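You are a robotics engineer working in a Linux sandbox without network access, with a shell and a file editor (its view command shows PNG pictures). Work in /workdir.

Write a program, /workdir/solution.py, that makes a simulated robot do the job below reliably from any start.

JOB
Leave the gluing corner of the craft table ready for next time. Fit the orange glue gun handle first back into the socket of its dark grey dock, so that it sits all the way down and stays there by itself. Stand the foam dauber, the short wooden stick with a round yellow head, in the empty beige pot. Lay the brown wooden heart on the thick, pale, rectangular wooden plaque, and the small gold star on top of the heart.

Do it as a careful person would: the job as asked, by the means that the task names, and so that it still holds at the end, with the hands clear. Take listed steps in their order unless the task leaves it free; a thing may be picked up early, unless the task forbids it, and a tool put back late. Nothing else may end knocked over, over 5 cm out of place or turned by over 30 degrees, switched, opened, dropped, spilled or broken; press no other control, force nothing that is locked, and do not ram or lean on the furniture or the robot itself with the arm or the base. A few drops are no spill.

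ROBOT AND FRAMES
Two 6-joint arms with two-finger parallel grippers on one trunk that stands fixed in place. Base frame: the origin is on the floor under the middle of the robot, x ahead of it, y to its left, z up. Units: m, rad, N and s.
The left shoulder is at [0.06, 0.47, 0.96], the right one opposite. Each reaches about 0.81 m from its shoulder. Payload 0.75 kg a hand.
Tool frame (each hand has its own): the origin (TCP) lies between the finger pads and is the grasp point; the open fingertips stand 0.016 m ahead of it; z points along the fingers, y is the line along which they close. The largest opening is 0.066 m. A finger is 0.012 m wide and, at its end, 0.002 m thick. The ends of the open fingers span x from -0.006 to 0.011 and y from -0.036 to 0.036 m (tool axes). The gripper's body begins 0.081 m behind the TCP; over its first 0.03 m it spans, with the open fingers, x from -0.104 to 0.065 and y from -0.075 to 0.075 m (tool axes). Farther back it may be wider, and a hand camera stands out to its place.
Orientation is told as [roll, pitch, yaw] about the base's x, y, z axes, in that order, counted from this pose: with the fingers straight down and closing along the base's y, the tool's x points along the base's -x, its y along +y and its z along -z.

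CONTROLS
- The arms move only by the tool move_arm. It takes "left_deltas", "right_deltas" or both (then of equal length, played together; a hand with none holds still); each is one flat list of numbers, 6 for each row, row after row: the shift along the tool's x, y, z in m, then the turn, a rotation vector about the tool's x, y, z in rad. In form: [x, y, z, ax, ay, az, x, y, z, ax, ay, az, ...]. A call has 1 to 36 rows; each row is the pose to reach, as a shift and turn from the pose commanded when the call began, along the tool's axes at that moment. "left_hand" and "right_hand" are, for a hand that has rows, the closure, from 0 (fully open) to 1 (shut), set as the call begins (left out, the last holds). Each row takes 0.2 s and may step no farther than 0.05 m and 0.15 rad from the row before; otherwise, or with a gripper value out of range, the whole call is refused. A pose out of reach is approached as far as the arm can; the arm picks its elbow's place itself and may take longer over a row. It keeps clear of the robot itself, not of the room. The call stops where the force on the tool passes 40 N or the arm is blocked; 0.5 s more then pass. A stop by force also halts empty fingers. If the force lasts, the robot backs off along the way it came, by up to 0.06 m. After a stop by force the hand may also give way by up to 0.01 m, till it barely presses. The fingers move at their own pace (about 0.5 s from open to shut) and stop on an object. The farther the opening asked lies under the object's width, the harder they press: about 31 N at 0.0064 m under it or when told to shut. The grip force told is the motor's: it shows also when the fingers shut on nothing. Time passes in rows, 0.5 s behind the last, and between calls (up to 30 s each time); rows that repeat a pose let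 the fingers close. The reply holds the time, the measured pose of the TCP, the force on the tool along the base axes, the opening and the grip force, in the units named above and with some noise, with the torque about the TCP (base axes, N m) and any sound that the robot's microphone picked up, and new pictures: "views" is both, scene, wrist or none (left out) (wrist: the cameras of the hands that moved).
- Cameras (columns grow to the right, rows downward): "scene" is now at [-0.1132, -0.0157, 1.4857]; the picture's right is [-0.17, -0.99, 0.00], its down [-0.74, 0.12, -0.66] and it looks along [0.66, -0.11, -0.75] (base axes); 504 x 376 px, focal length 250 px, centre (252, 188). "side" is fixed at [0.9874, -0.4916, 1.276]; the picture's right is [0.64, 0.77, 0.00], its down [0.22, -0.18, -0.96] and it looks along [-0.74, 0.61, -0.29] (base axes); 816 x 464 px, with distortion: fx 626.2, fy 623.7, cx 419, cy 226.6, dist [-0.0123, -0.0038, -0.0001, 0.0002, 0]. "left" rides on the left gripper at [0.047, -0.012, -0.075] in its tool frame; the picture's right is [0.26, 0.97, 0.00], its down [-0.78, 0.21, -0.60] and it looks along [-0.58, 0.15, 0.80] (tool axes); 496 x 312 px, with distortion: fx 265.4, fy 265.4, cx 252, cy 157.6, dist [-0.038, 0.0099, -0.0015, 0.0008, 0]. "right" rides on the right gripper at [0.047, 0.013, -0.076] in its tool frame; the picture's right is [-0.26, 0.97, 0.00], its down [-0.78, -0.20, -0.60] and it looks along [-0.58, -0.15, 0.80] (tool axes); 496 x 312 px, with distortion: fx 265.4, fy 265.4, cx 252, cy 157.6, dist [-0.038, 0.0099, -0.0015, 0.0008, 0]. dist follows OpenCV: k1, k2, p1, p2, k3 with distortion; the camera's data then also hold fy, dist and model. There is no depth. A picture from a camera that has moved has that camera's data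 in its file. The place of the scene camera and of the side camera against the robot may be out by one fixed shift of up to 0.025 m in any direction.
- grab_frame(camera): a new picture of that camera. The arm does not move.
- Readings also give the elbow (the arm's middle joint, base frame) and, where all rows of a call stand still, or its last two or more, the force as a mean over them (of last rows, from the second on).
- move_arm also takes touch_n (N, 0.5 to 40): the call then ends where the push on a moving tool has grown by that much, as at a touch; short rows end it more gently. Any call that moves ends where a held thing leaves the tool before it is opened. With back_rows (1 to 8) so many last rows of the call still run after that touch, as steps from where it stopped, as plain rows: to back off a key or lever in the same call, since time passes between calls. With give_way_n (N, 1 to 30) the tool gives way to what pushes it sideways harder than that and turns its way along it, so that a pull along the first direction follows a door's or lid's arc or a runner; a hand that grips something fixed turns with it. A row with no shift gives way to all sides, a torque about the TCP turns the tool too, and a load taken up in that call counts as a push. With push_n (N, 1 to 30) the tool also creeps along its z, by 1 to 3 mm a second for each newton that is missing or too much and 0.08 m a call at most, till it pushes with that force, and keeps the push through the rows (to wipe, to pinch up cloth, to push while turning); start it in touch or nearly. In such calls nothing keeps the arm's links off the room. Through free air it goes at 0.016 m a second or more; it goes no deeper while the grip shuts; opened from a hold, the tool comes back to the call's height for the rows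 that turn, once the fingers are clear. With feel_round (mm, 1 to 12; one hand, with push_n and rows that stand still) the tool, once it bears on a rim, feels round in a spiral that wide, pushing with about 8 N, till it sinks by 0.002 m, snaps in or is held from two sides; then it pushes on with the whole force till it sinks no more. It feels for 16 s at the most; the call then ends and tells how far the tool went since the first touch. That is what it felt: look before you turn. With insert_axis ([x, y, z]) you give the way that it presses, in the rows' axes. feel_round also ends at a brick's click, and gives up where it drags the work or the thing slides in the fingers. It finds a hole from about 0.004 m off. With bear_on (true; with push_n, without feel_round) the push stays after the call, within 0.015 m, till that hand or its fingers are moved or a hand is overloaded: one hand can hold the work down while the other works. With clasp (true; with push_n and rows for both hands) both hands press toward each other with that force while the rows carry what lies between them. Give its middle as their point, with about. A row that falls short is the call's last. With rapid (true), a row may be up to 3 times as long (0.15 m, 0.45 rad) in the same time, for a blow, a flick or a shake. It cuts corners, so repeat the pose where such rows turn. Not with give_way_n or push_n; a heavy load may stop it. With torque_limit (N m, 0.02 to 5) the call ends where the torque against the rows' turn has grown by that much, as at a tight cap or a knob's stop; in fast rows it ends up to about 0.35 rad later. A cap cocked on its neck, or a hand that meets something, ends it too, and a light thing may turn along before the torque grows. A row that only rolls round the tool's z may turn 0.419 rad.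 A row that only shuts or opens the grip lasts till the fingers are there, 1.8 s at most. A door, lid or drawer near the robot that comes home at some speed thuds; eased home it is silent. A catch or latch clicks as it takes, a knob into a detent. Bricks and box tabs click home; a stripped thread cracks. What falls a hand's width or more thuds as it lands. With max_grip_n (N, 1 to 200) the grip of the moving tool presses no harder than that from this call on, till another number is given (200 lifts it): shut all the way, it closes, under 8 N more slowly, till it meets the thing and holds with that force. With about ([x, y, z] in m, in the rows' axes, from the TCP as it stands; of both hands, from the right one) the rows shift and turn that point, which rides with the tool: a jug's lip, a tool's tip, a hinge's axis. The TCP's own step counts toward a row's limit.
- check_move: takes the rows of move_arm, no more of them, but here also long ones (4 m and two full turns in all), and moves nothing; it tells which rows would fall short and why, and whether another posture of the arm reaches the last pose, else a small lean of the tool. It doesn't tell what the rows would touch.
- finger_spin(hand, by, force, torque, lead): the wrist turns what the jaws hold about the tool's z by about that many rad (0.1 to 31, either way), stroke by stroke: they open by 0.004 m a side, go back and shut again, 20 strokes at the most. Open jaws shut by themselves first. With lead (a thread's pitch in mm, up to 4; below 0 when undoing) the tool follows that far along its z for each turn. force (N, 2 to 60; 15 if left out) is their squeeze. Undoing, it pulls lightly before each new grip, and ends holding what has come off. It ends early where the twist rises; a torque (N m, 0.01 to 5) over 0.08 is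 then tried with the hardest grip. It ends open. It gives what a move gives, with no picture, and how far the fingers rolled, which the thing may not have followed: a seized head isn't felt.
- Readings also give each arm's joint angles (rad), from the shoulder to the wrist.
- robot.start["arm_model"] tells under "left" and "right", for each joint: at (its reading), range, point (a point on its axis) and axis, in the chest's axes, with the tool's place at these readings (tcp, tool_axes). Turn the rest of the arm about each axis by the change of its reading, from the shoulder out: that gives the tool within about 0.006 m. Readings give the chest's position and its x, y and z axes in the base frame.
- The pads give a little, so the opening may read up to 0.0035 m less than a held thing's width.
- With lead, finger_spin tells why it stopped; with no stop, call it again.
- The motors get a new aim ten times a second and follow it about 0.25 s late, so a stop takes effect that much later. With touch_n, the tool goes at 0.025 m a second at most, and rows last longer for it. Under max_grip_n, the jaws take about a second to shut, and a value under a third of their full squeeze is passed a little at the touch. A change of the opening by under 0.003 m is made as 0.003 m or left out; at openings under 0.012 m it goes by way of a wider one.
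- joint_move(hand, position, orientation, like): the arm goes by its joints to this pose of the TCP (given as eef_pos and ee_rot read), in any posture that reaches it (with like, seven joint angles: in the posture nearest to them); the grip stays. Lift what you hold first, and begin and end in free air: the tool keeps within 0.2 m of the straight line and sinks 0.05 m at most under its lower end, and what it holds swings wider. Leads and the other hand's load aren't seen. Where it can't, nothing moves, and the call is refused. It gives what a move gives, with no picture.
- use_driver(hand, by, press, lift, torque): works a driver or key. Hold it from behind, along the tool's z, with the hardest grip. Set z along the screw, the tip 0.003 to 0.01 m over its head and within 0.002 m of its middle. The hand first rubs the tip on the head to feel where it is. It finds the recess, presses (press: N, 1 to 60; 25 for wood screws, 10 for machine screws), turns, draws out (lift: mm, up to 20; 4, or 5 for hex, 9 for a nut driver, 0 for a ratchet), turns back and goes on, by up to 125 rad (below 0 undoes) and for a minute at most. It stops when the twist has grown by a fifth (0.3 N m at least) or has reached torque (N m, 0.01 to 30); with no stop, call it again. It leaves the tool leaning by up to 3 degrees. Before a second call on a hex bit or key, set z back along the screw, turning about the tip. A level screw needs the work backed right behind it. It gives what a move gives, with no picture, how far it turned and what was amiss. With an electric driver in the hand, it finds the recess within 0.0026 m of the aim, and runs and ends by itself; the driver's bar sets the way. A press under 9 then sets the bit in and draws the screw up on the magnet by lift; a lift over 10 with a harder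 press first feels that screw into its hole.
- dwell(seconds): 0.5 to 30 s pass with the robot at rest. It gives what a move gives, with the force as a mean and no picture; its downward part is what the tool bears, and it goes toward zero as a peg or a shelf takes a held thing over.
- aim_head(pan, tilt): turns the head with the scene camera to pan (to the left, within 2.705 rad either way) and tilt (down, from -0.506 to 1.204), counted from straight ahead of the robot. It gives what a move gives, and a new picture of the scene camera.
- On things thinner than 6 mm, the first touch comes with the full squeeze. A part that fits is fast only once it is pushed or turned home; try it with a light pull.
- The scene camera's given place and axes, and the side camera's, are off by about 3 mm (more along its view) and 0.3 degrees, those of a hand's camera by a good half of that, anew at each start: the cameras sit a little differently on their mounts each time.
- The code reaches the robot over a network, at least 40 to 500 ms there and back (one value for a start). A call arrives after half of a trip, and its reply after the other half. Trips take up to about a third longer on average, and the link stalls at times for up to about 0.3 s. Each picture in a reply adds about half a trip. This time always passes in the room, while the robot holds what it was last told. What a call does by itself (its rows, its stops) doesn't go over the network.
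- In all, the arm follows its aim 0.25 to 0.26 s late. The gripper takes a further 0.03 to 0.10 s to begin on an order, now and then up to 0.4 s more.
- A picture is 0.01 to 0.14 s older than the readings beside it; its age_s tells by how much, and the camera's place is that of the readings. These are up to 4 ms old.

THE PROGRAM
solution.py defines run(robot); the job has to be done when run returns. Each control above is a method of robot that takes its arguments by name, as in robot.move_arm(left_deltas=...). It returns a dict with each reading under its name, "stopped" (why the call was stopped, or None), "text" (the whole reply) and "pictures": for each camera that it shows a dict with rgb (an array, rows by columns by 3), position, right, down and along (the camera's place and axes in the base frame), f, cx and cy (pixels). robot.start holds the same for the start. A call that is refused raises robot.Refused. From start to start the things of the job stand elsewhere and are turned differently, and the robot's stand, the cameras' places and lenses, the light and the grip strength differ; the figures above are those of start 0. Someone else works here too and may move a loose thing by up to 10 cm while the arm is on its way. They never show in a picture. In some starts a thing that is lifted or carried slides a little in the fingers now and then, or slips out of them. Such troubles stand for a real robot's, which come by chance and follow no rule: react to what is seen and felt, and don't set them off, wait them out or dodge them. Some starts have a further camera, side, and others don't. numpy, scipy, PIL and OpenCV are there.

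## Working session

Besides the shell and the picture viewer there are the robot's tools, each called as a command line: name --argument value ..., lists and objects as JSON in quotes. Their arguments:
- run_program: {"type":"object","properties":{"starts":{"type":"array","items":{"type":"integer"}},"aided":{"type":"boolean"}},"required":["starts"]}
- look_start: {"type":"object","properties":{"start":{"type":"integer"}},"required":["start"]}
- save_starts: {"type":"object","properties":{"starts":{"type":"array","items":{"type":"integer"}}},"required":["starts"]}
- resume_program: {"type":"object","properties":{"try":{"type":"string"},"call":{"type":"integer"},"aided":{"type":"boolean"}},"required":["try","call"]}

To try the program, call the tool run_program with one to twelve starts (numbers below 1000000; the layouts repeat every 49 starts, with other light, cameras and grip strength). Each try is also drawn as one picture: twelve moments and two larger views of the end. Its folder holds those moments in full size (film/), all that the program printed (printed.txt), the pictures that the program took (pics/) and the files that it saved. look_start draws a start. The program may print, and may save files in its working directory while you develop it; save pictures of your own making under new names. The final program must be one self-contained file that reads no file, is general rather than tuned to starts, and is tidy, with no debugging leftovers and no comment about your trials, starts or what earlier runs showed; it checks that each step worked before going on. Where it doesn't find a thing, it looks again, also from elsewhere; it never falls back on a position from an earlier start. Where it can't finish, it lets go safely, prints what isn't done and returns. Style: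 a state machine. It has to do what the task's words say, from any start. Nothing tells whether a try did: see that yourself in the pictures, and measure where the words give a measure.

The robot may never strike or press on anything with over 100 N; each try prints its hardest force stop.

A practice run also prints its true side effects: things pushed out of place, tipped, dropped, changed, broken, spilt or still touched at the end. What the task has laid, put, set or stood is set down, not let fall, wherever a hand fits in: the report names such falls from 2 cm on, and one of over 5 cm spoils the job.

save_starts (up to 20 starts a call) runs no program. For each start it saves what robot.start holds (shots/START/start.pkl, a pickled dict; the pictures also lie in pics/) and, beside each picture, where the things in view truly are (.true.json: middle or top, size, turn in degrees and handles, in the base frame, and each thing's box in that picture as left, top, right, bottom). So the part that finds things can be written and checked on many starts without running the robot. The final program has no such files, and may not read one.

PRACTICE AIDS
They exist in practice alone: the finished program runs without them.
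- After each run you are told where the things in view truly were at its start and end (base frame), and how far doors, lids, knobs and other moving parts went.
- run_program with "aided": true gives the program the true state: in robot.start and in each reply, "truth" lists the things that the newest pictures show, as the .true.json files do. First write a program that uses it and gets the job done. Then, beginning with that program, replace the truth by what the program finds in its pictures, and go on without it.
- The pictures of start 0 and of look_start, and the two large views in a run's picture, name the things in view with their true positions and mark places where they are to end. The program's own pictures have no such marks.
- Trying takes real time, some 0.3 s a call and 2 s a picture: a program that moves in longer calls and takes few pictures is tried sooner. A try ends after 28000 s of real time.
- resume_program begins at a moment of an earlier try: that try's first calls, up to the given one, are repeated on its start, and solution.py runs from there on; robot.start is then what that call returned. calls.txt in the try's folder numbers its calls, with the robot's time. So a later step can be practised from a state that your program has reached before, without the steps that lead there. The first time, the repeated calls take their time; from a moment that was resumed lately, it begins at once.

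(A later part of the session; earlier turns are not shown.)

```bash
cd /workdir; sed -n 201,503p src/p4_world.py
```

```text
        """Which points of a thing, or of the table, show. A held thing is near the camera and gets a margin."""
        shown = view.shows(points)
        for name in self.known:
            T, margin = inv(self.thing(name)), 0.003 if self.holder.get(name) == view.camera and name != owner else -0.0008
            if shown.any():
                shown[shown] = ~SHAPES[name].solids.hides(apply(T, view.eye), apply(T, points[shown]), margin)
        return shown

    def outline(self, view, name):
        """A thing's visible edge samples, in its own frame, and their share of all that could show from there."""
        T, shape = self.thing(name), SHAPES[name]
        eye = apply(inv(T), view.eye)
        points, directions = shape.contour(eye)
        shown, covered = self.unhidden(view, apply(T, points), name), shape.solids.hides(eye, points)
        if CONTAINER.get(name) in self.known:
            into = inv(self.thing(CONTAINER[name])) @ T
            if norm(into[:2, 3]) < 0.03 and into[2, 2] > 0.9:
                container, inside = SHAPES[CONTAINER[name]], apply(into, points)
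                covered |= container.solids.hides(apply(into, eye), inside) | (inside[:, 2] < container.height)
                shown &= ~covered
        return points[shown], directions[shown], shown.sum() / max((~covered).sum(), 1)

    def evidence(self, view, name):
        T, shape = self.thing(name), SHAPES[name]
        points, directions, share = self.outline(view, name)
        if len(points) < 8:
            return Evidence(0.0, 0.0, 0.0)
        points = apply(T, points)
        offsets, strengths = view.find_edges(view.project(points), view.across(points, directions @ T[:3, :3].T)[0], 2)
        tolerance = max(0.9, 0.0008 / view.pixel_size(points.mean(0)))
        edges = np.mean(view.sureness(strengths) * np.exp(-(offsets / tolerance) ** 4))
        spots = apply(T, shape.spot)
        shown = self.unhidden(view, spots + unit(view.eye - spots) * shape.spot_depth[:, None], name)
        shown &= np.bincount(shape.spot_colour, shown)[shape.spot_colour] > 1
        colour = view.colour_fit(spots[shown], shape.spot_colour[shown], np.zeros((1, 3)))[0] if shown.any() else 0.6
        return Evidence(share, edges, colour)

    def is_gone(self, view, name, share=0.6):
        """Whether a thing is plainly missing from a view that should show this share of it."""
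        evidence = self.evidence(view, name)
        return evidence.share > share and evidence.score < SCORES[name][0]

    def correct(self, prior, J, errors, weights, scale):
        """One robust step from the present state toward the measured errors; returns the information used."""
        step = np.zeros(STATES)
        for _ in range(4):
            weighted = J.T * (weights / (1 + ((errors - J @ step) / scale) ** 2) ** 2)
            information = weighted @ J
            step = np.linalg.solve(np.eye(STATES) + self.P @ information, self.P @ weighted @ errors + prior - self.x)
        self.x = self.x + step
        return information

    def settle_on(self, information):
        self.P = np.linalg.solve(np.eye(STATES) + self.P @ information, self.P)
        self.P = (self.P + self.P.T) / 2

    @staticmethod
    def edge_rows(view, points, directions, pose, pose_jacobian, camera_jacobian):
        """Pixels and normals of edge samples given in a moving frame, and how the state shifts them."""
        points = apply(pose, points)
        normals, rates = view.across(points, directions @ pose[:3, :3].T)
        J = (np.c_[rates, np.cross(points - pose[:3, 3], rates)] @ pose_jacobian
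             - np.c_[rates, np.cross(points - view.eye, rates)] @ camera_jacobian)
        return view.project(points), normals, J

    def fit(self, view, names, reaches, prior=None):
        """Updates the state from the edges of these things, seeking them within ever smaller reaches."""
        prior = self.x.copy() if prior is None else prior
        camera, moves = self.camera_jacobian(view), {name: self.thing_jacobian(name) for name in names}
        information = np.zeros((STATES, STATES))
        for count, reach in enumerate(reaches):
            view.pose = self.camera(view, self.x)
            if count % 3 == 0:
                outlines = {name: self.outline(view, name)[:2] for name in names}
            rows = [self.edge_rows(view, *outlines[name], self.thing(name), moves[name], camera) for name in names]
            if sum(len(row[0]) for row in rows) < 8:
                break
            pixels, normals, J = (np.concatenate(column) for column in zip(*rows))
            offsets, strengths = view.find_edges(pixels, normals, reach)
            information = self.correct(prior, J, offsets, 0.6 * view.sureness(strengths), 0.4 + 0.3 * reach)
        self.settle_on(information)
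        view.pose = self.camera(view, self.x)

    def fit_fingers(self, view):
        """Finds where a hand's camera sits from the edges of the open fingers."""
        side, prior = view.camera, self.x.copy()
        points = np.concatenate([np.linspace(a, b, count) for (a, b), count in zip(FINGER_EDGES, (4, 12, 12))])
        directions = np.repeat(unit(FINGER_EDGES[:, 1] - FINGER_EDGES[:, 0]), (4, 12, 12), 0)
        camera = self.camera_jacobian(view)
        moves = self.jacobian(lambda x: self.tool(side, x), [(side, 'joints'), (side, 'flex')])
        for reach in (14, 10, 7, 5, 3, 3):
            view.pose = self.camera(view, self.x)
            rows = [self.edge_rows(view, apply(T, points), directions @ T[:3, :3].T, self.tool(side), moves, camera)
                    for T in finger_poses(IDENTITY, self.opening[side])]
            pixels, normals, J = (np.concatenate(column) for column in zip(*rows))
            offsets = view.find_edges(pixels, normals, reach)[0]
            beside = [view.at(view.image, pixels + (offsets + d)[:, None] * normals).max(1) for d in (-4, 4)]
            clear = ((np.minimum(*beside) < 0.5) & (np.maximum(*beside) > 0.62)
                     & ((pixels > 8) & (pixels < view.size - 8)).all(1))
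            information = self.correct(prior, J, offsets, 0.6 * clear, reach / 3)
        self.settle_on(information)

    def align(self, view, names):
        """Where the camera's pose is much in doubt, brings the outlines of the things roughly onto the picture."""
        camera, prior = self.camera_jacobian(view), self.x.copy()
        outlines = {name: self.outline(view, name) for name in names}
        names = [name for name in names if len(outlines[name][0])]
        if not names:
            return
        points = np.vstack([apply(self.thing(name), outlines[name][0]) for name in names])
        directions = np.vstack([outlines[name][1] @ self.thing(name)[:3, :3].T for name in names])
        moves = {name: self.thing_jacobian(name) for name in names}

        def rows():
            found = [self.edge_rows(view, outlines[name][0], np.tile(axis @ self.thing(name)[:3, :3], (len(outlines[name][0]), 1)),
                                    self.thing(name), moves[name], camera)
                     for axis in view.pose[:3, :2].T for name in names]
            return (np.concatenate(column) for column in zip(*found))

        J = list(rows())[2]
        doubt = np.sqrt(np.median(((J @ self.P) * J).sum(1)))
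        if doubt < 2.5:
            return
        span, start, best = int(min(3.5 * doubt + 4, 75)), view.pose, (-1.0, None)
        maps = np.pad(view.edge_maps(3), ((0, 0), (2 * span, 2 * span), (2 * span, 2 * span)), constant_values=0.15)
        for roll in np.linspace(-1, 1, 9) * min(0.8 * doubt, 8) * DEG:
            view.pose = start @ turn(roll * Z)
            pixels = np.clip(np.round(view.project(points)), -span, view.size + span - 1).astype(int)
            total = sum(maps[layer, row + span:row + 3 * span + 1, column + span:column + 3 * span + 1]
                        for layer, (column, row) in zip(view.edge_layers(points, directions), pixels))
            if total.max() > best[0]:
                best = (total.max(), view.project(points) + np.unravel_index(total.argmax(), total.shape)[::-1] - span)
        for _ in range(3):
            view.pose = self.camera(view, self.x)
            pixels, normals, J = rows()
            self.correct(prior, J, ((np.vstack([best[1]] * 2) - pixels) * normals).sum(1), 4.0 / len(J), 1e3)
        view.pose = self.camera(view, self.x)

    def track(self, view):
        """Refines the state from the known things in a view; returns those that it bears out."""
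        names = sorted(name for name in self.known if self.outline(view, name)[2] > 0.15)
        start = self.fork()
        start.align(view, sorted(self.known - set(self.holder)))
        for _ in range(3):
            trial = start.fork()
            trial.fit(view, names, (6, 5, 4, 3, 2.5, 2, 2), self.x)
            seen = [name for name in names if trial.evidence(view, name).score > SCORES[name][1]]
            if seen == names or not seen:
                break
            names = seen
        if seen:
            self.x, self.P = trial.x, trial.P
        view.pose = self.camera(view, self.x)
        return set(seen)

    def borne_out(self, views, name):
        """The score of a thing over several views, each counting by how much of the thing it shows."""
        for view in views:
            view.pose = self.camera(view, self.x)
        found = [self.evidence(view, name) for view in views]
        return sum(evidence.share * evidence.score for evidence in found) / max(sum(e.share for e in found), 0.3)

    def fit_afresh(self, view, name, doubt):
        """Fits a thing whose outline may be off by this distance."""
        reach = np.clip(doubt / view.pixel_size(self.thing(name)[:3, 3]), 2, 10)
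        self.fit(view, [name], np.linspace(reach, 2, round(doubt / 0.00067)))

    def trials(self, view, name, poses, covariance, needed):
        """The states that result from fitting a thing at each of the poses, with their merits, if they score as needed.

        A thing that has been seen from close by is likelier to be where it was.
        """
        for pose in poses:
            trial = self.fork()
            trial.put(name, pose, covariance)
            trial.fit_afresh(view, name, 0.008 if covariance is TUMBLED else 0.004)
            evidence = trial.evidence(view, name)
            view.pose = self.camera(view, self.x)
            score = evidence.score - 0.07 * (covariance is TUMBLED)
            stays = name in self.confirmed and is_near(trial.thing(name), self.thing(name), 0.012, 15 * DEG)
            if score > needed and evidence.colour > 0.45 and evidence.share > 0.5 - 0.25 * stays and not trial.overlaps(name):
                yield score + 0.12 * stays, trial

    def adopt(self, trials):
        """Goes over to the trial of most merit; returns whether there is one."""
        if trials:
            vars(self).update(vars(max(trials, key=lambda option: option[0])[1]))
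        return bool(trials)

    def overlaps(self, name):
        """Whether a thing would stand in the table, or inside another thing that is not made to take it."""
        points = apply(self.thing(name), SHAPES[name].solids.points)
        others = [other for other in self.known - set(self.holder) - {name}
                  if name != CONTAINER.get(other) and other != CONTAINER.get(name)]
        return (points[:, 2].min() < TABLE - 0.008
                or any(SHAPES[other].solids.gap(apply(inv(self.thing(other)), points)) < -0.004 for other in others))

    def unexplained(self, view, name, bearer, height):
        """The view without the edges of the other things, and without all that would cover a flat one at this height."""
        view = view.fork()
        for other in self.known - {name}:
            T, shape = self.thing(other), SHAPES[other]
            higher = apply(T, shape.solids.corners)[:, 2].max() > height + 0.002
            if SHAPES[name].is_flat and higher and other != bearer and SUPPORT.get(other) != name:
                for frame in shape.solids.frames:
                    view.block(apply(T, frame), 1.5)
            elif not other == bearer == CONTAINER.get(name):
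                points, directions, _ = self.outline(view, other)
                for point, direction in zip(points, directions):
                    view.block(apply(T, point + np.outer((-0.004, 0, 0.004), direction)), 1.5)
        return view

    def search(self, view, name, near=None, fallen=False):
        """Seeks a thing on the table, all over its corner or near a point, and on the things that can bear it."""
        shape, places = SHAPES[name], grid(*WORK_AREA, 0.004) + TABLE * Z
        if name != 'dock':
            places = self.table_points(0.003 if name == 'star' else 0.004, 0.008)
        if near is not None:
            places = places[norm(places[:, :2] - near[:2], axis=1) < 0.15]
        places = places[view.shows(places + shape.height / 2 * Z)] - TABLE * Z
        surfaces = [(None, TABLE, places, NEWLY_FOUND)]
        for other, height in BEARERS.get(name, ()):
            if other in self.known and other not in self.holder:
                T = self.thing(other)
                below = apply(inv(T), places + (T[2, 3] + height - 0.002) * Z)
                gaps = SHAPES[other].solids.gaps(below)
                surfaces.append((other, T[2, 3] + height, places[gaps < 0], NEWLY_FOUND))
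                if fallen and shape.is_flat:
                    leaning = places[(gaps > -0.004) & (gaps < shape.extent)]
                    surfaces.append((other, T[2, 3] + 0.6 * height, leaning, TUMBLED))
        if fallen and not shape.is_flat:
            surfaces.append((None, TABLE + 0.008, places, TUMBLED))
        trials, needed = [], SCORES[name][2]
        if name in self.known:
            needed = max(needed, self.evidence(view, name).score + 0.12)
            trials += self.trials(view, name, [self.thing(name)], NEWLY_FOUND, needed)
        for bearer, height, places, covariance in surfaces:
            if len(places):
                rest_of_view = self.unexplained(view, name, bearer, height)
                for rest in shape.rests + shape.props * (bearer is None) if fallen else [IDENTITY]:
                    poses = rest_of_view.candidates(name, resting_poses(name, height, rest), places, 4 if bearer else 7)
                    trials += self.trials(rest_of_view, name, poses, covariance, needed)
        found = self.adopt(trials)
        view.pose = self.camera(view, self.x)
        return found

    def search_in_hand(self, views, name):
        """Seeks a held thing that has slid along the fingers or turned between them, in views taken together."""
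        side, before = self.holder[name], self.thing(name)
        pivot, own_axis = self.tool(side) @ shift(PAD), self.in_hand(name)[:3, 2 if SHAPES[name].is_flat else 0]
        poses = [pivot @ turn(pitch * DEG * Y) @ turn(roll * DEG * own_axis) @ inv(pivot) @ before
                 for pitch in range(-42, 43, 3) for roll in range(-21, 22, 3)]
        slides = grid((-0.021, -0.021), (0.021, 0.021), 0.003) @ pivot[:3, [0, 2, 1]].T
        needed, trials = max(self.borne_out(views, name) + 0.04, SCORES[name][1]), []
        best_view = views[0] if self.outline(views[0], name)[2] > 0.3 and not SHAPES[name].is_flat else views[-1]
        for pose in [before, *best_view.candidates(name, poses, slides, 10)]:
            trial = self.fork()
            trial.hold(name, side, inv(self.tool(side)) @ pose)
            trial.may_slide(name, 1.5)
            for view in views:
                trial.fit_afresh(view, name, 0.007)
            step = difference(trial.thing(name), before)
            merit = trial.borne_out(views, name) - 0.8 * norm(step[:3]) - 0.05 * norm(step[3:])
            trials += [(merit, trial)] * bool(merit > needed)
        return self.adopt(trials)

    def check_hold(self, views, name):
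        """Whether the views, the hand's own last, bear out how a thing is held, if need be after a search."""
        for _ in range(2):
            if self.borne_out(views, name) > 0.72 or not self.search_in_hand(views, name):
                break
        return self.borne_out(views, name) > SCORES[name][2]

    def see(self, view, wanted, fallen=()):
        """Takes in a picture; returns the things seen. Wanted things, and those that are gone, are sought in it."""
        side = view.camera
        if side in SIDES and self.opening[side] > 0.05 and side not in self.holder.values():
            if self.P[(SLOT[side, 'mount'][0],) * 2] > 0.0003 ** 2:
                self.fit_fingers(view)
        for name in self.known - set(self.holder):
            self.loosen(name, spread((0.0002, 0.0002, 0), (0, 0, 0.1)))
        self.prepare(view)
        seen = self.track(view)
        for name in [name for name in SHAPES if name not in self.holder]:
            doubtful, near = name in wanted, None
            if name in self.known:
                evidence = self.evidence(view, name)
                doubtful = evidence.share > 0.25 if name in wanted else self.is_gone(view, name)
                if name in seen:
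                    doubtful = doubtful and (name in fallen or name not in self.confirmed) and evidence.score < 0.7
                near = self.thing(name)[:3, 3] if name in self.confirmed | seen else None
            if doubtful and self.search(view, name, near, name in fallen):
                seen.add(name)
        if side == 'scene' and not self.holder:
            self.overview = view
        return seen

    def bare_spots(self, name):
        """Where a thing may be put for a while: where it is, and where the overview shows nothing unknown."""
        view, around = self.overview, np.vstack([0.02 * circle(Z, 6), 0.04 * circle(Z, 12)])
        places = self.table_points(0.025, 0.04)
        bare = view.mean_of(view.colour_maps(), list(COLOURS).index('pale'), around, places)
        return [np.r_[self.thing(name)[:2, 3], TABLE], *places[bare > 0.6]]
```

```bash
cd /workdir; cat src/p5_planning.py
```

```text
# ---------------------------------------------------------------------------------- planning

STAND_OFF = 0.07
SAFE_HEIGHT = 0.11   # at which an empty hand passes over things that may have been moved unseen

RELAY_COST = 2.0
# A push: a hand, its tool's pose against the thing at the start, and its stroke.
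Push = namedtuple('Push', 'side start stroke')
RUN_UP, PUSH = 0.02, 0.035


class Leg(namedtuple('Leg', 'side grasp stop')):
    """One carry: a hand, its grasp, and the thing's pose at a stop on the table, or None if it goes to its place."""

    @property
    def relay(self):
        return self.stop is not None


class Clutter:
    """What one arm, and the thing that it holds, must keep clear of."""

    def __init__(self, world, side, without=(), other_parked=False, loaded=True):
        self.side = side
        self.held = [(SHAPES[name].solids, world.in_hand(name)) for name in world.holder
                     if loaded and world.holder[name] == side]
        self.things = [(SHAPES[name].solids, T) for name, T in world.things(without).items()]
        self.points = np.vstack([apply(T, body.points) for body, T in self.things] + [-Z])
        other = arm_parts(OTHER[side], PARKED, OPEN) if other_parked else world.arm(OTHER[side], with_load=True)
        self.other_arm = cKDTree(np.vstack([apply(T, body.points) for body, T in other]))
        self.into_dock = inv(world.thing('dock')) if 'dock' in world.known else None

    def parts(self, q, opening):
        parts = arm_parts(self.side, q, opening)
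        return parts + [(body, parts[2][1] @ in_hand) for body, in_hand in self.held]

    def height(self, q, opening):
        """How high the hand and its load are above the table."""
        return min(apply(T, body.corners)[:, 2].min() for body, T in self.parts(q, opening)[2:]) - TABLE

    def gap(self, q, opening, floor):
        """The least clearance at joint angles q; floor is the height from which it counts for fingers and load."""
        parts = self.parts(q, opening)
        tips = np.vstack([apply(T, FINGER_TIP) for _, T in parts[3:5]])
        gaps = [body.gap((tips - T[:3, 3]) @ T[:3, :3]) for body, T in self.things]
        for (body, T), height in zip(parts, (0.03, 0.08, max(floor, 0.015), floor, floor, floor)):
            points = apply(T, body.points[::3])
            near = self.points[norm(self.points - points.mean(0), axis=1) < 0.22]
            gaps += [body.gap((near - T[:3, 3]) @ T[:3, :3]), apply(T, body.corners)[:, 2].min() - TABLE - height,
                     self.other_arm.query(points[::2], distance_upper_bound=0.1)[0].min() - 0.035]
            if self.into_dock is not None:
                gaps.append(FITTINGS.gap(apply(self.into_dock, points)))
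        return min(gaps)

    def gap_at(self, tool, opening, floor=-1.0):
        return self.gap(joint_angles(self.side, tool), opening, floor)


def backed_off(tool, distance):
    """Tool poses moved back and up, in the plane between the fingers."""
    up = Z - tool[..., :3, 1] * tool[..., 2:3, 1]
    out = tool.copy()
    out[..., :3, 3] += distance * unit(up - tool[..., :3, 2])
    return out


def clears_table(tools, opening, slack=0.0):
    """Whether the open hand is above the table at tool poses; the fingertips may brush it."""
    points = np.vstack([*(apply(T, FINGER_BODY.corners[:8]) for T in finger_poses(IDENTITY, opening)), HAND_BODY.corners[:24]])
    return (tools[..., 2, :3] @ points.T).min(-1) + tools[..., 2, 3] > TABLE - 0.002 - slack


def reach_cost(side, tool, rise, slack=0.0):
    """The strain of working at tool poses: there, lifted, and backed off."""
    return (strain(side, tool, slack) + 0.5 * strain(side, shift(rise * Z) @ tool, slack)
            + 0.15 * strain(side, backed_off(tool, STAND_OFF), slack + 0.05))


def swing_cost(side, start, end):
    """The cost of how far the wrist rolls, and the load tips, on the way between two tool poses."""
    a, b = joint_angles(side, start), joint_angles(side, end)
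    tip = norm(upward((a + b) / 2) - unit(upward(a) + upward(b)), axis=-1)
    return np.where(tip < 0.8, (tip / 0.35) ** 2 + 0.1 * (a - b)[..., 5] ** 2, np.inf)


def goal_poses(step, support):
    """The poses in which the step's thing may end; the gun's nozzle belongs over the drip pad."""
    yaws = [0] if step.thing == 'gun' else range(0, 360, 10)
    return np.array([support @ shift(step.seat) @ turn(yaw * DEG * Z) for yaw in yaws])


def lowest_first(costs, count):
    """The indices of the lowest finite costs."""
    order = np.argsort(costs, axis=None)[:count]
    return [np.unravel_index(k, costs.shape) for k in order if np.isfinite(costs.flat[k])]


class Ends:
    """Poses in which a leg may end, and the least that it costs to go on from each.

    The full cost of going on takes long to work out; that is done by check, when it is first asked for.
    """

    def __init__(self, poses, onward=0.0, check=None):
        self.poses, self.onward, self.check = poses, onward + np.zeros(len(poses)), check
        self.unchecked = np.full(len(poses), check is not None)

    def cost(self, k):
        if self.unchecked[k]:
            self.onward[k], self.unchecked[k] = self.check(k), False
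        return self.onward[k]


class CarryPlanner:
    """Chooses hand and grasp for a step, with stops on the table for a new grasp where one carry can't do it."""

    def __init__(self, world, step):
        self.world, self.step, self.name = world, step, step.thing
        self.shape, self.grasps, self.now = SHAPES[step.thing], GRASPS[step.thing], world.thing(step.thing)
        self.support, self.rise = world.thing(step.support), step.rim + HOVER
        self.others = {name: (SHAPES[name].solids, T) for name, T in world.things({self.name}).items()}
        ground = {name for name, (body, T) in self.others.items()
                  if name == step.support or body.gap(apply(inv(T) @ self.now, self.shape.solids.points)) < 0.003}
        self.ground_points = np.vstack([apply(T, body.points) for body, T in map(self.others.get, ground)])
        self.clutter = {side: Clutter(world, side, ground | {self.name}, other_parked=True, loaded=False) for side in SIDES}

    def crowding(self, side, thing, tool, opening, least=0.005):
        """The cost of having little room round the hand at a thing's place; infinite if it would touch."""
        gap, own = 1.0, apply(thing, self.shape.solids.points)
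        rests_on = self.ground_points[self.ground_points[:, 2] > own[:, 2].min() + 0.004]
        entry = entry_pose(self.name, thing, tool)
        for pose in (tool, *(backed_off(entry, distance) for distance in (0.004, 0.015, 0.035, STAND_OFF))):
            parts = [(FINGER_BODY, T) for T in finger_poses(pose, opening)] + [(HAND_BODY, pose)]
            gap = min(gap, self.clutter[side].gap_at(pose, opening),
                      *(body.gap(apply(inv(T), rests_on)) + 0.003 for body, T in parts))
            if gap < least or pose is not tool and min(body.gap(apply(inv(T), own)) for body, T in parts) < 0.001:
                return np.inf
        return (max(0.025 - gap, 0) / 0.011) ** 2

    def effort(self, side, tools, start=None, slack=0.0):
        """The cost of working at tool poses, coming from the start; infinite where the hand would be in the table."""
        costs = np.full(tools.shape[:-2], np.inf)
        clear = clears_table(tools, self.grasps.opening, slack / 20)
        costs[clear] = reach_cost(side, tools[clear], self.rise, slack)
        return costs if start is None else costs + swing_cost(side, start, tools)

    def best_end(self, side, grasp, ends, opening, start=None, least=0.005, slack=0.0):
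        """The cost and the pose of the easiest of the ends for a thing that is held in this grasp."""
        costs, best = self.effort(side, ends.poses @ grasp, start, slack), (np.inf, None)
        for k, in lowest_first(costs + ends.onward, 20):
            if costs[k] + ends.onward[k] < best[0] and costs[k] + ends.cost(k) < best[0]:
                room = self.crowding(side, ends.poses[k], ends.poses[k] @ grasp, opening, least)
                best = cheaper(best, (costs[k] + ends.cost(k) + room, ends.poses[k]))
        return best

    def estimates(self, side, costs, ends, start=None):
        """The costs of the grasps, each with that of the easiest among a sample of the ends."""
        usable, sample = np.isfinite(costs), np.flatnonzero(np.isfinite(ends.onward))
        sample, grasps = sample[::len(sample) // 400 + 1], self.grasps.poses[usable]
        efforts = self.effort(side, ends.poses[sample, None] @ grasps, None if start is None else start @ grasps)
        totals = costs.copy()
        totals[usable] += (efforts + ends.onward[sample, None]).min(0, initial=np.inf)
        return totals

    def first_leg(self, costs, ends, relay):
        """The cost and the leg of the easiest carry from where the thing is to one of the ends."""
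        picks, best = self.now @ self.grasps.poses, (np.inf, None)
        for side in SIDES:
            pick, tried = costs[side] + self.effort(side, picks), 0
            estimates = self.estimates(side, pick, ends, self.now)
            for k, in lowest_first(estimates, 400):
                if estimates[k] >= best[0] or tried == 30:
                    break
                cost, grasp = pick[k] + self.crowding(side, self.now, picks[k], self.grasps.opening), self.grasps.poses[k]
                if cost < best[0]:
                    onward, end = self.best_end(side, grasp, ends, self.grasps.release, picks[k])
                    best, tried = cheaper(best, (cost + onward, Leg(side, grasp, end if relay else None))), tried + 1
        return best

    def is_free(self, stop, room=0.008):
        """Whether the thing has room in this pose on the table."""
        points = apply(stop, self.shape.solids.points[::2])
        local = apply(inv(self.world.thing('dock')), points)
        return (CORNER.gaps(local).max() < 0.008 - room and FITTINGS.gap(local) > room
                and all(min(body.gap(apply(inv(T), points)), self.shape.solids.gap(apply(inv(stop) @ T, body.points))) > room
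                        for body, T in self.others.values() if norm(T[:3, 3] - stop[:3, 3]) < 0.3))

    def free_stops(self, rest):
        """Poses on the bare table in which the thing rests this way; one from which it could fall off costs more."""
        centred = shift(-apply(rest, self.shape.middle) * (rest[2, 2] < 0.9) * (1, 1, 0)) @ rest
        poses = [shift(spot) @ turn(yaw * DEG * Z) @ centred
                 for spot in self.world.bare_spots(self.name) for yaw in range(0, 360, 15)]
        poses = np.array([pose for pose in poses if self.is_free(pose)]).reshape(-1, 4, 4)
        local = apply(inv(self.world.thing('dock')), poses[:, :3, 3])
        return Ends(poses, (np.maximum(self.shape.height + 0.015 - (TABLE_EDGES - local[:, :2]).min(1), 0) / 0.035) ** 2)

    def stops_before(self, costs, ends, rest):
        """The stops in which the thing rests this way, with the costs of a leg from each to one of the ends."""
        stops, options, rows = self.free_stops(rest), [], []
        usable = clears_table(shift(TABLE * Z) @ rest @ self.grasps.poses, self.grasps.opening)
        for side in SIDES:
            estimates = self.estimates(side, np.where(usable, costs[side], np.inf), ends)
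            tried = ((k, *self.best_end(side, self.grasps.poses[k], ends, self.grasps.release))
                     for k, in lowest_first(estimates, 150))
            for k, cost, end in itertools.islice((option for option in tried if option[1] < np.inf), 40):
                grasp = self.grasps.poses[k]
                options.append((side, grasp))
                rows.append(costs[side][k] + cost + self.effort(side, stops.poses @ grasp, end @ grasp))
        table = np.reshape(rows, (len(options), len(stops.poses))) + stops.onward + RELAY_COST

        def check(s):
            stop = stops.poses[s]
            return min(table[k, s] + self.crowding(options[k][0], stop, stop @ options[k][1], self.grasps.opening)
                       for k, in lowest_first(table[:, s], 4))

        return Ends(stops.poses, table.min(0, initial=np.inf), check)

    def plan(self, shunned=()):
        """The next leg, or None; shunned lists hands and grasps that have failed.

        The last stop is an upright one; a thing that lies may first be laid down anew, on the same side.
        """
        costs = {side: self.grasps.costs.copy() for side in SIDES}
        for side, grasp in shunned:
            costs[side] += 2.0 * (norm(self.grasps.poses[:, :3, :3] - grasp[:3, :3], axis=(1, 2)) < 0.5)
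        ends = Ends(goal_poses(self.step, self.support))
        best = self.first_leg(costs, ends, relay=False)
        rest = max(self.shape.rests, key=lambda pose: pose[2, :3] @ self.now[2, :3])
        for rest, good_enough in ((IDENTITY, 6), (rest, 25)):
            if best[0] > good_enough:
                ends = self.stops_before(costs, ends, rest)
                best = cheaper(best, self.first_leg(costs, ends, relay=True))
        return best[1]

    def end_of(self, leg, grasp):
        """The pose in which the held thing can end its leg, given the grasp that it now has; or None."""
        poses = goal_poses(self.step, self.support)
        if leg.relay:
            poses = [nudge(leg.stop, np.r_[0, 0, 0, 0, 0, yaw * DEG]) for yaw in (0, -5, 5)]
            poses = np.array([pose for pose in poses if self.is_free(pose, 0.004)]).reshape(-1, 4, 4)
        return self.best_end(leg.side, grasp, Ends(poses), self.grasps.release, self.world.tool(leg.side), 0.002, 0.08)[1]

    def best_stop(self, side, grasp, origin):
        """A place on the table for a held thing that can't go on in this grasp; failing that, where it came from."""
        for rest in self.shape.rests:
            stop = self.best_end(side, grasp, self.free_stops(rest), self.grasps.release, self.world.tool(side), slack=0.04)[1]
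            if stop is not None:
                return stop
        return origin

    def push_cost(self, way):
        """The cost of where a push this way leaves the thing: crowded, near the table's edge, or far from both arms."""
        others = cKDTree(np.vstack([apply(T, body.points)[:, :2] for body, T in self.others.values()]))
        rooms = []
        for distance in (0, PUSH / 2, PUSH):
            points = apply(self.now, self.shape.solids.points) + distance * way
            local = apply(inv(self.world.thing('dock')), points * (1, 1, 0) + TABLE * Z)
            rooms.append(min(others.query(points[:, :2])[0].min(), FITTINGS.gap(local), 0.01 - CORNER.gaps(local).max()))
        if min(rooms[1:]) < min(rooms[0], 0.004) - 0.002:
            return np.inf
        before, after = (min(norm(points.mean(0) - back - shoulder) for shoulder in SHOULDER.values()) for back in (PUSH * way, 0))
        return 200 * (max(0.03 - rooms[2], 0) + max(after - 0.58, 0)) if after < max(before, 0.64) else np.inf

    def push_start(self, tool, way):
        """The pose from which the shut fingers, coming this way toward the tool pose, are about to meet the thing."""
        for distance in np.arange(self.shape.height + self.shape.extent + 0.03, 0, -0.005):
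            fingers = finger_poses(inv(self.now) @ shift(-distance * way) @ tool, 0.0)
            if min(FINGER_BODY.gap(apply(inv(T), self.shape.solids.points)) for T in fingers) < 0:
                on_trigger = self.name == 'gun' and min(FINGER_BODY.gap(apply(inv(T), TRIGGER)) for T in fingers) < 0.012
                return None if on_trigger else shift(-(distance + RUN_UP) * way) @ tool
        return None

    def plan_push(self):
        """A push with the shut fingers that takes the thing off what it leans on, or into the open, or None."""
        points, best = apply(self.now, self.shape.solids.points), (np.inf, None)
        middle = np.r_[points[:, :2].mean(0), points[:, 2].min() + (0.001 if self.shape.is_flat else 0.008)]
        tools = np.array([flat_pinch(middle, heading * DEG, tilt * DEG, 0, 0.003)[0]
                          for heading in range(0, 360, 15) for tilt in range(0, 61, 12)])
        clutter = {side: Clutter(self.world, side, {self.name}, other_parked=True) for side in SIDES}
        for way in circle(Z, 24):
            stroke, result = (RUN_UP + PUSH) * way, self.push_cost(way)
            for side in SIDES:
                costs = (result + reach_cost(side, shift(-0.04 * way) @ tools, HOVER) + strain(side, tools)
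                         + 2 * (1 + tools[:, 2, 2]))
                for k, in lowest_first(costs, 6):
                    start = self.push_start(tools[k], way) if costs[k] < best[0] else None
                    if start is not None and np.isfinite(reach_cost(side, start, HOVER)):
                        cost = costs[k] + self.push_crowding(clutter[side], start, stroke)
                        best = cheaper(best, (cost, Push(side, inv(self.now) @ start, stroke)))
        return best[1]

    def push_crowding(self, clutter, start, stroke):
        """The cost of having little room round the shut fingers on their way down and along; infinite if they touch."""
        points = apply(self.now, self.shape.solids.points)
        way_down = [backed_off(start, distance) for distance in (STAND_OFF, 0.04, 0.02, 0)]
        gaps = [clutter.gap_at(pose, 0.0) for pose in (*way_down, shift(stroke) @ start)]
        own = min(FINGER_BODY.gap(apply(inv(T), points)) for pose in way_down for T in finger_poses(pose, 0.0))
        return 100 * max(0.012 - min(gaps), 0) if min(gaps) > 0 and gaps[0] > 0.015 and own > 0.004 else np.inf


def joint_path(vias, step):
    """Joint angles along straight pieces between the vias, no more than step apart."""
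    pieces = [np.linspace(a, b, int(norm((b - a) * [1, 1, 0.7, 0.4, 0.4, 0.3]) / step) + 2)[1:]
              for a, b in zip(vias, vias[1:])]
    return np.vstack(pieces)


def find_route(clutter, start, goal, opening):
    """A free way between two postures, as a list of vias: level, straight, over the top, or round about."""
    side, heights = clutter.side, np.array([clutter.height(q, opening) for q in (start, goal)])
    floor = min(0.03 if clutter.held else 0.16, *heights) - 0.025
    ends, end_gaps = [tool_pose(side, q) for q in (start, goal)], [clutter.gap(q, opening, floor) for q in (start, goal)]
    if end_gaps[1] < 0:
        return None

    def is_free(q):
        tip = tool_pose(side, q)[:3, 3]
        close = [gap - 0.003 for gap, T in zip(end_gaps, ends) if norm(T[:3, 3] - tip) < 0.04]
        return clutter.gap(q, opening, floor) >= min([np.clip(min(end_gaps) - 0.003, 0.012, 0.022), *close])

    rises = (heights.max() if clutter.held else SAFE_HEIGHT) - heights
    level = [joint_angles(side, shift(rise * Z) @ T) for rise, T in zip(rises, ends) if rise > 0.01]
    ways = [level, []] if norm(ends[0][:2, 3] - ends[1][:2, 3]) > 0.05 else [[]]
    lift, draw = np.array([0, -1, 0, 0, 0.5, 0]), np.array([0, -1, 1, 0, 0, 0])
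    for a, up in itertools.product((0.06, 0.12, 0.2, 0.3, 0.45, 0.6), (lift, (lift + draw) / 2, draw)):
        ways += [[(start + goal) / 2 + a * up], [start + a * up, goal + a * up]]
    chance = np.random.default_rng(0)
    for _ in range(40):
        ways.append([q + chance.uniform(0, 0.5) * lift + chance.normal(0, 0.15, 6) for q in (start, goal)])
    for way in ways:
        path = joint_path([start, *way, goal], 0.035)
        easy = all(np.isfinite(strain(side, tool_pose(side, q), 0.1)) for q in way)
        if easy and all(map(is_free, np.vstack([path[2::5], path]))):
            return [start, *way, goal]
    return None


def viewpoints(world, side, target, distance, elevation, avoid=()):
    """Tool poses that give this hand's camera a free view of the target, the best first.

    Views along the directions in avoid come late.
    """
    rolls = np.array([turn(roll * DEG * Z) @ turn(-5 * DEG * X) for roll in range(0, 360, 20)])
    cameras, costs = [], []
    for scale, rise, heading in itertools.product((0.85, 1, 1.2, 1.45), range(20, 90, 10), range(0, 360, 15)):
        outward = turn(heading * DEG * Z) @ turn((90 + rise) * DEG * Y)
        cameras.append(shift(target) @ outward @ shift(-scale * distance * Z) @ rolls)
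        again = sum(10 * max(outward[:3, 2] @ direction - 0.7, 0) for direction in avoid)
        costs.append((math.log(scale) / 0.25) ** 2 + ((rise - elevation) / 20) ** 2 + again)
    cameras = np.concatenate(cameras)
    tools = cameras @ inv(world.mount[side])
    travel = norm(joint_angles(side, tools) - world.joints(side), axis=1)
    costs = np.repeat(costs, len(rolls)) + strain(side, tools) + 0.4 * travel
    clutter = Clutter(world, side)
    screens = [(SHAPES[name].solids, T) for name, T in world.things().items()] + world.arm(OTHER[side])
    screens = [(body, inv(T)) for body, T in screens if body.gap(apply(inv(T), target[None])) > 0.02]
    aims = target + np.vstack([0.02 * circle(Z, 4), 0 * Z])
    floor = 0.06 if world.is_mapped() else 0.14
    for k, in lowest_first(costs, 400):
        eye = cameras[k][:3, 3]
        hidden = np.any([body.hides(apply(T, eye), apply(T, aims)) for body, T in screens], axis=0)
        if hidden.sum() <= 1 and clutter.gap_at(tools[k], OPEN, floor) > 0.035:
            yield tools[k]
```

```bash
cd /workdir; cat src/p6_motion.py
```

```text
# ---------------------------------------------------------------------------------- moving

FAST, GENTLE, SLOW = 0.036, 0.016, 0.006   # metres a row


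class Setback(Exception):
    """A step didn't go as planned."""


class Lag:
    """How far each joint's reading trails its command: by a sag, and by friction against the way it last turned."""

    def __init__(self):
        friction = np.array([0.003, 0.019, 0.007, 0.003, 0.005, 0.004])
        self.mean = np.c_[[0, 0.008, 0, 0, 0.002, 0], friction]
        self.P = np.array([np.diag([0.006, 0.3 * play]) ** 2 for play in friction])
        self.heading = np.zeros(6)

    def at(self, heading):
        return self.mean[:, 0] - heading * self.mean[:, 1]

    def learn(self, lag, wanted, moved):
        """Takes in the lag after a move; a joint that has stuck has more friction than its lag shows."""
        stuck = (abs(wanted) > 0.002) & (moved / np.where(wanted, wanted, 1) < 0.3)
        self.P[:, 0, 0] += 0.0015 ** 2 + (0.02 * norm(wanted)) ** 2
        H = np.c_[np.ones(6), -self.heading]
        PH = np.einsum('jab,jb->ja', self.P, H)
        gain = PH / ((H * PH).sum(1) + np.where(abs(wanted) > 0.002, 0.002, 0.01) ** 2)[:, None]
        self.mean += gain * (lag - 0.003 * stuck * self.heading - self.at(self.heading))[:, None]
        self.mean[:, 1] = np.clip(self.mean[:, 1], 0, 0.03)
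        self.P -= gain[:, :, None] * PH[:, None, :]


def by_turns(start, path):
    """Shoulder and elbow of a stretched arm take turns in a short move in which they would work against each other."""
    shoulder, elbow = (path[-1] - start)[1:3]
    if path[-1][2] > STRETCHED or shoulder * elbow >= 0 or abs(elbow) > 0.12 or norm(path[-1] - start) > 0.25:
        return path
    raised = start + min(shoulder, 0) * np.array([0, 1, 0, 0, -1, 0]) + min(elbow, 0) * np.array([0, 0, 1, 0, -1, 0])
    slack = 0.004 * np.array([0, -1, -1, 0, 2, 0])
    return joint_path([start, start + slack, raised + slack, raised, path[-1]], 0.004)


class Driver:
    """Moves the arms to true poses, making up for the sag and the friction of their joints."""

    def __init__(self, robot, world):
        self.robot, self.world = robot, world
        self.aim = {side: world.q[side].copy() for side in SIDES}
        self.lag = {side: Lag() for side in SIDES}

    def call(self, control, **arguments):
        try:
            reply = getattr(self.robot, control)(**arguments)
        except self.robot.Refused as refusal:
            raise Setback(f'{control} was refused: {refusal}') from refusal
        if 'left_eef_pos' in reply:
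            self.world.read(reply)
        return reply

    def picture(self, camera):
        """A picture together with fresh readings."""
        side, views = (camera, 'wrist') if camera in SIDES else (next(iter(self.world.holder.values()), 'left'), 'scene')
        return View(camera, self.send(side, [self.aim[side]], views=views)['pictures'][camera])

    def send(self, side, aims, **options):
        """One call that commands these joint angles, a row for each."""
        origin = inv(tool_pose(side, self.aim[side]))
        rows = [difference(origin @ tool_pose(side, q), IDENTITY) for q in aims]
        reply = self.call('move_arm', **{f'{side}_deltas': np.ravel(rows).tolist()}, **options)
        self.aim[side] = aims[-1]
        trouble = reply['stopped'] or ('out of reach' in reply['text'] and 'out of reach')
        if trouble:
            self.aim[side], self.lag[side] = self.world.q[side].copy(), Lag()
            raise Setback(f'the {side} arm was stopped: {trouble}')
        for name, holder in self.world.holder.items():
            if f'{holder}_hand' not in options and self.world.opening[holder] < GRASPS[name].widths[0]:
                raise Setback(f'the {name} has slipped out')
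        return reply

    def follow(self, side, path, pace, learn=True, **options):
        """Moves the joint readings along a finely spaced path, easing in and out."""
        lag, start = self.lag[side], self.world.q[side]
        path, aims = by_turns(start, path), [self.aim[side]]
        for before, q in zip([start, *path], path):
            lag.heading = np.clip(lag.heading + (q - before) / 0.002, -1, 1)
            aims.append(q - lag.at(lag.heading))
        poses = [tool_pose(side, q) for q in aims]
        steps = np.array([difference(a, b) for a, b in zip(poses[1:], poses)])
        effort = np.maximum(norm(steps[:, :3], axis=1) / pace, norm(steps[:, 3:], axis=1) / min(4 * pace, 0.115))
        marks = np.r_[0, np.cumsum(effort + 1e-9)]
        paces = np.minimum(np.convolve(np.ones(math.ceil(marks[-1])), [0.3, 0.4, 0.3]), 1)
        times = np.cumsum(paces) / paces.sum() * marks[-1]
        rows = np.array([np.interp(times, marks, column) for column in np.transpose(aims)]).T
        rows = np.vstack([rows, rows[-1], rows[-1]])
        for chunk in np.array_split(rows, math.ceil(len(rows) / 24)):
            self.send(side, chunk, **options)
        if learn:
            lag.learn(self.world.q[side] - self.aim[side], path[-1] - start, self.world.q[side] - start)

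    def travel(self, side, goal, **options):
        """Goes by a free route to true joint angles."""
        world = self.world
        clutter = Clutter(world, side)
        vias = find_route(clutter, world.joints(side), goal, world.opening[side] if clutter.held else OPEN)
        if vias is None:
            raise Setback(f'there is no free way for the {side} arm')
        path = joint_path(vias, 0.02) + world.q[side] - world.joints(side)
        play = 0.5 * self.lag[side].mean[:, 1]
        for k in reversed(range(len(path) - 1)):   # a joint can't follow reversals that are small against its friction
            path[k] = np.clip(path[k + 1], path[k] - play, path[k] + play)
        self.follow(side, path, 0.7 * FAST if clutter.held else FAST, **options)

    def slide(self, side, target, pace, **options):
        """Goes in a straight line to a true tool pose, as far as the joints allow."""
        start = self.world.tool(side)
        step = difference(target, start)
        count = int(max(norm(step[:3]) / 0.005, norm(step[3:]) / 0.03)) + 1
        poses = np.array([nudge(start, step * (k + 1) / count) for k in range(count)])
        limits = JOINT_LIMITS + [[-0.14], [0.14]]
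        self.follow(side, np.clip(self.world.readings_for(side, poses), *limits), pace, **options)

    def arrive(self, side, target, pace, sideways, upright, point=PAD, **options):
        """Slides to a pose and corrects until a point of the tool is within both tolerances; returns what it is off."""
        if not np.isfinite(strain(side, target, 0.11)):
            raise Setback(f'the {side} arm would be overstretched')
        heights = []
        for _ in range(4):
            self.slide(side, target, pace, **options)
            error = apply(self.world.tool(side), point) - apply(target, point)
            heights.append(error[2])
            if norm(error[:2]) < sideways and abs(error[2]) < upright:
                break
            if min(heights) > 0.005 and sum(heights[1:]) > 0.013:
                self.lag[side] = Lag()
                raise Setback(f'the {side} hand is held up by something under it')
            pace, options = SLOW, {}
        return error

    def set_fingers(self, side, opening, force=200):
        self.send(side, [self.aim[side]] * 5, **{f'{side}_hand': float(1 - opening / OPEN)}, max_grip_n=force)

    def park(self, side):
        if norm(self.world.q[side] - PARKED) > 0.2:
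            self.travel(side, PARKED, learn=False, **{f'{side}_hand': 0.0})
```

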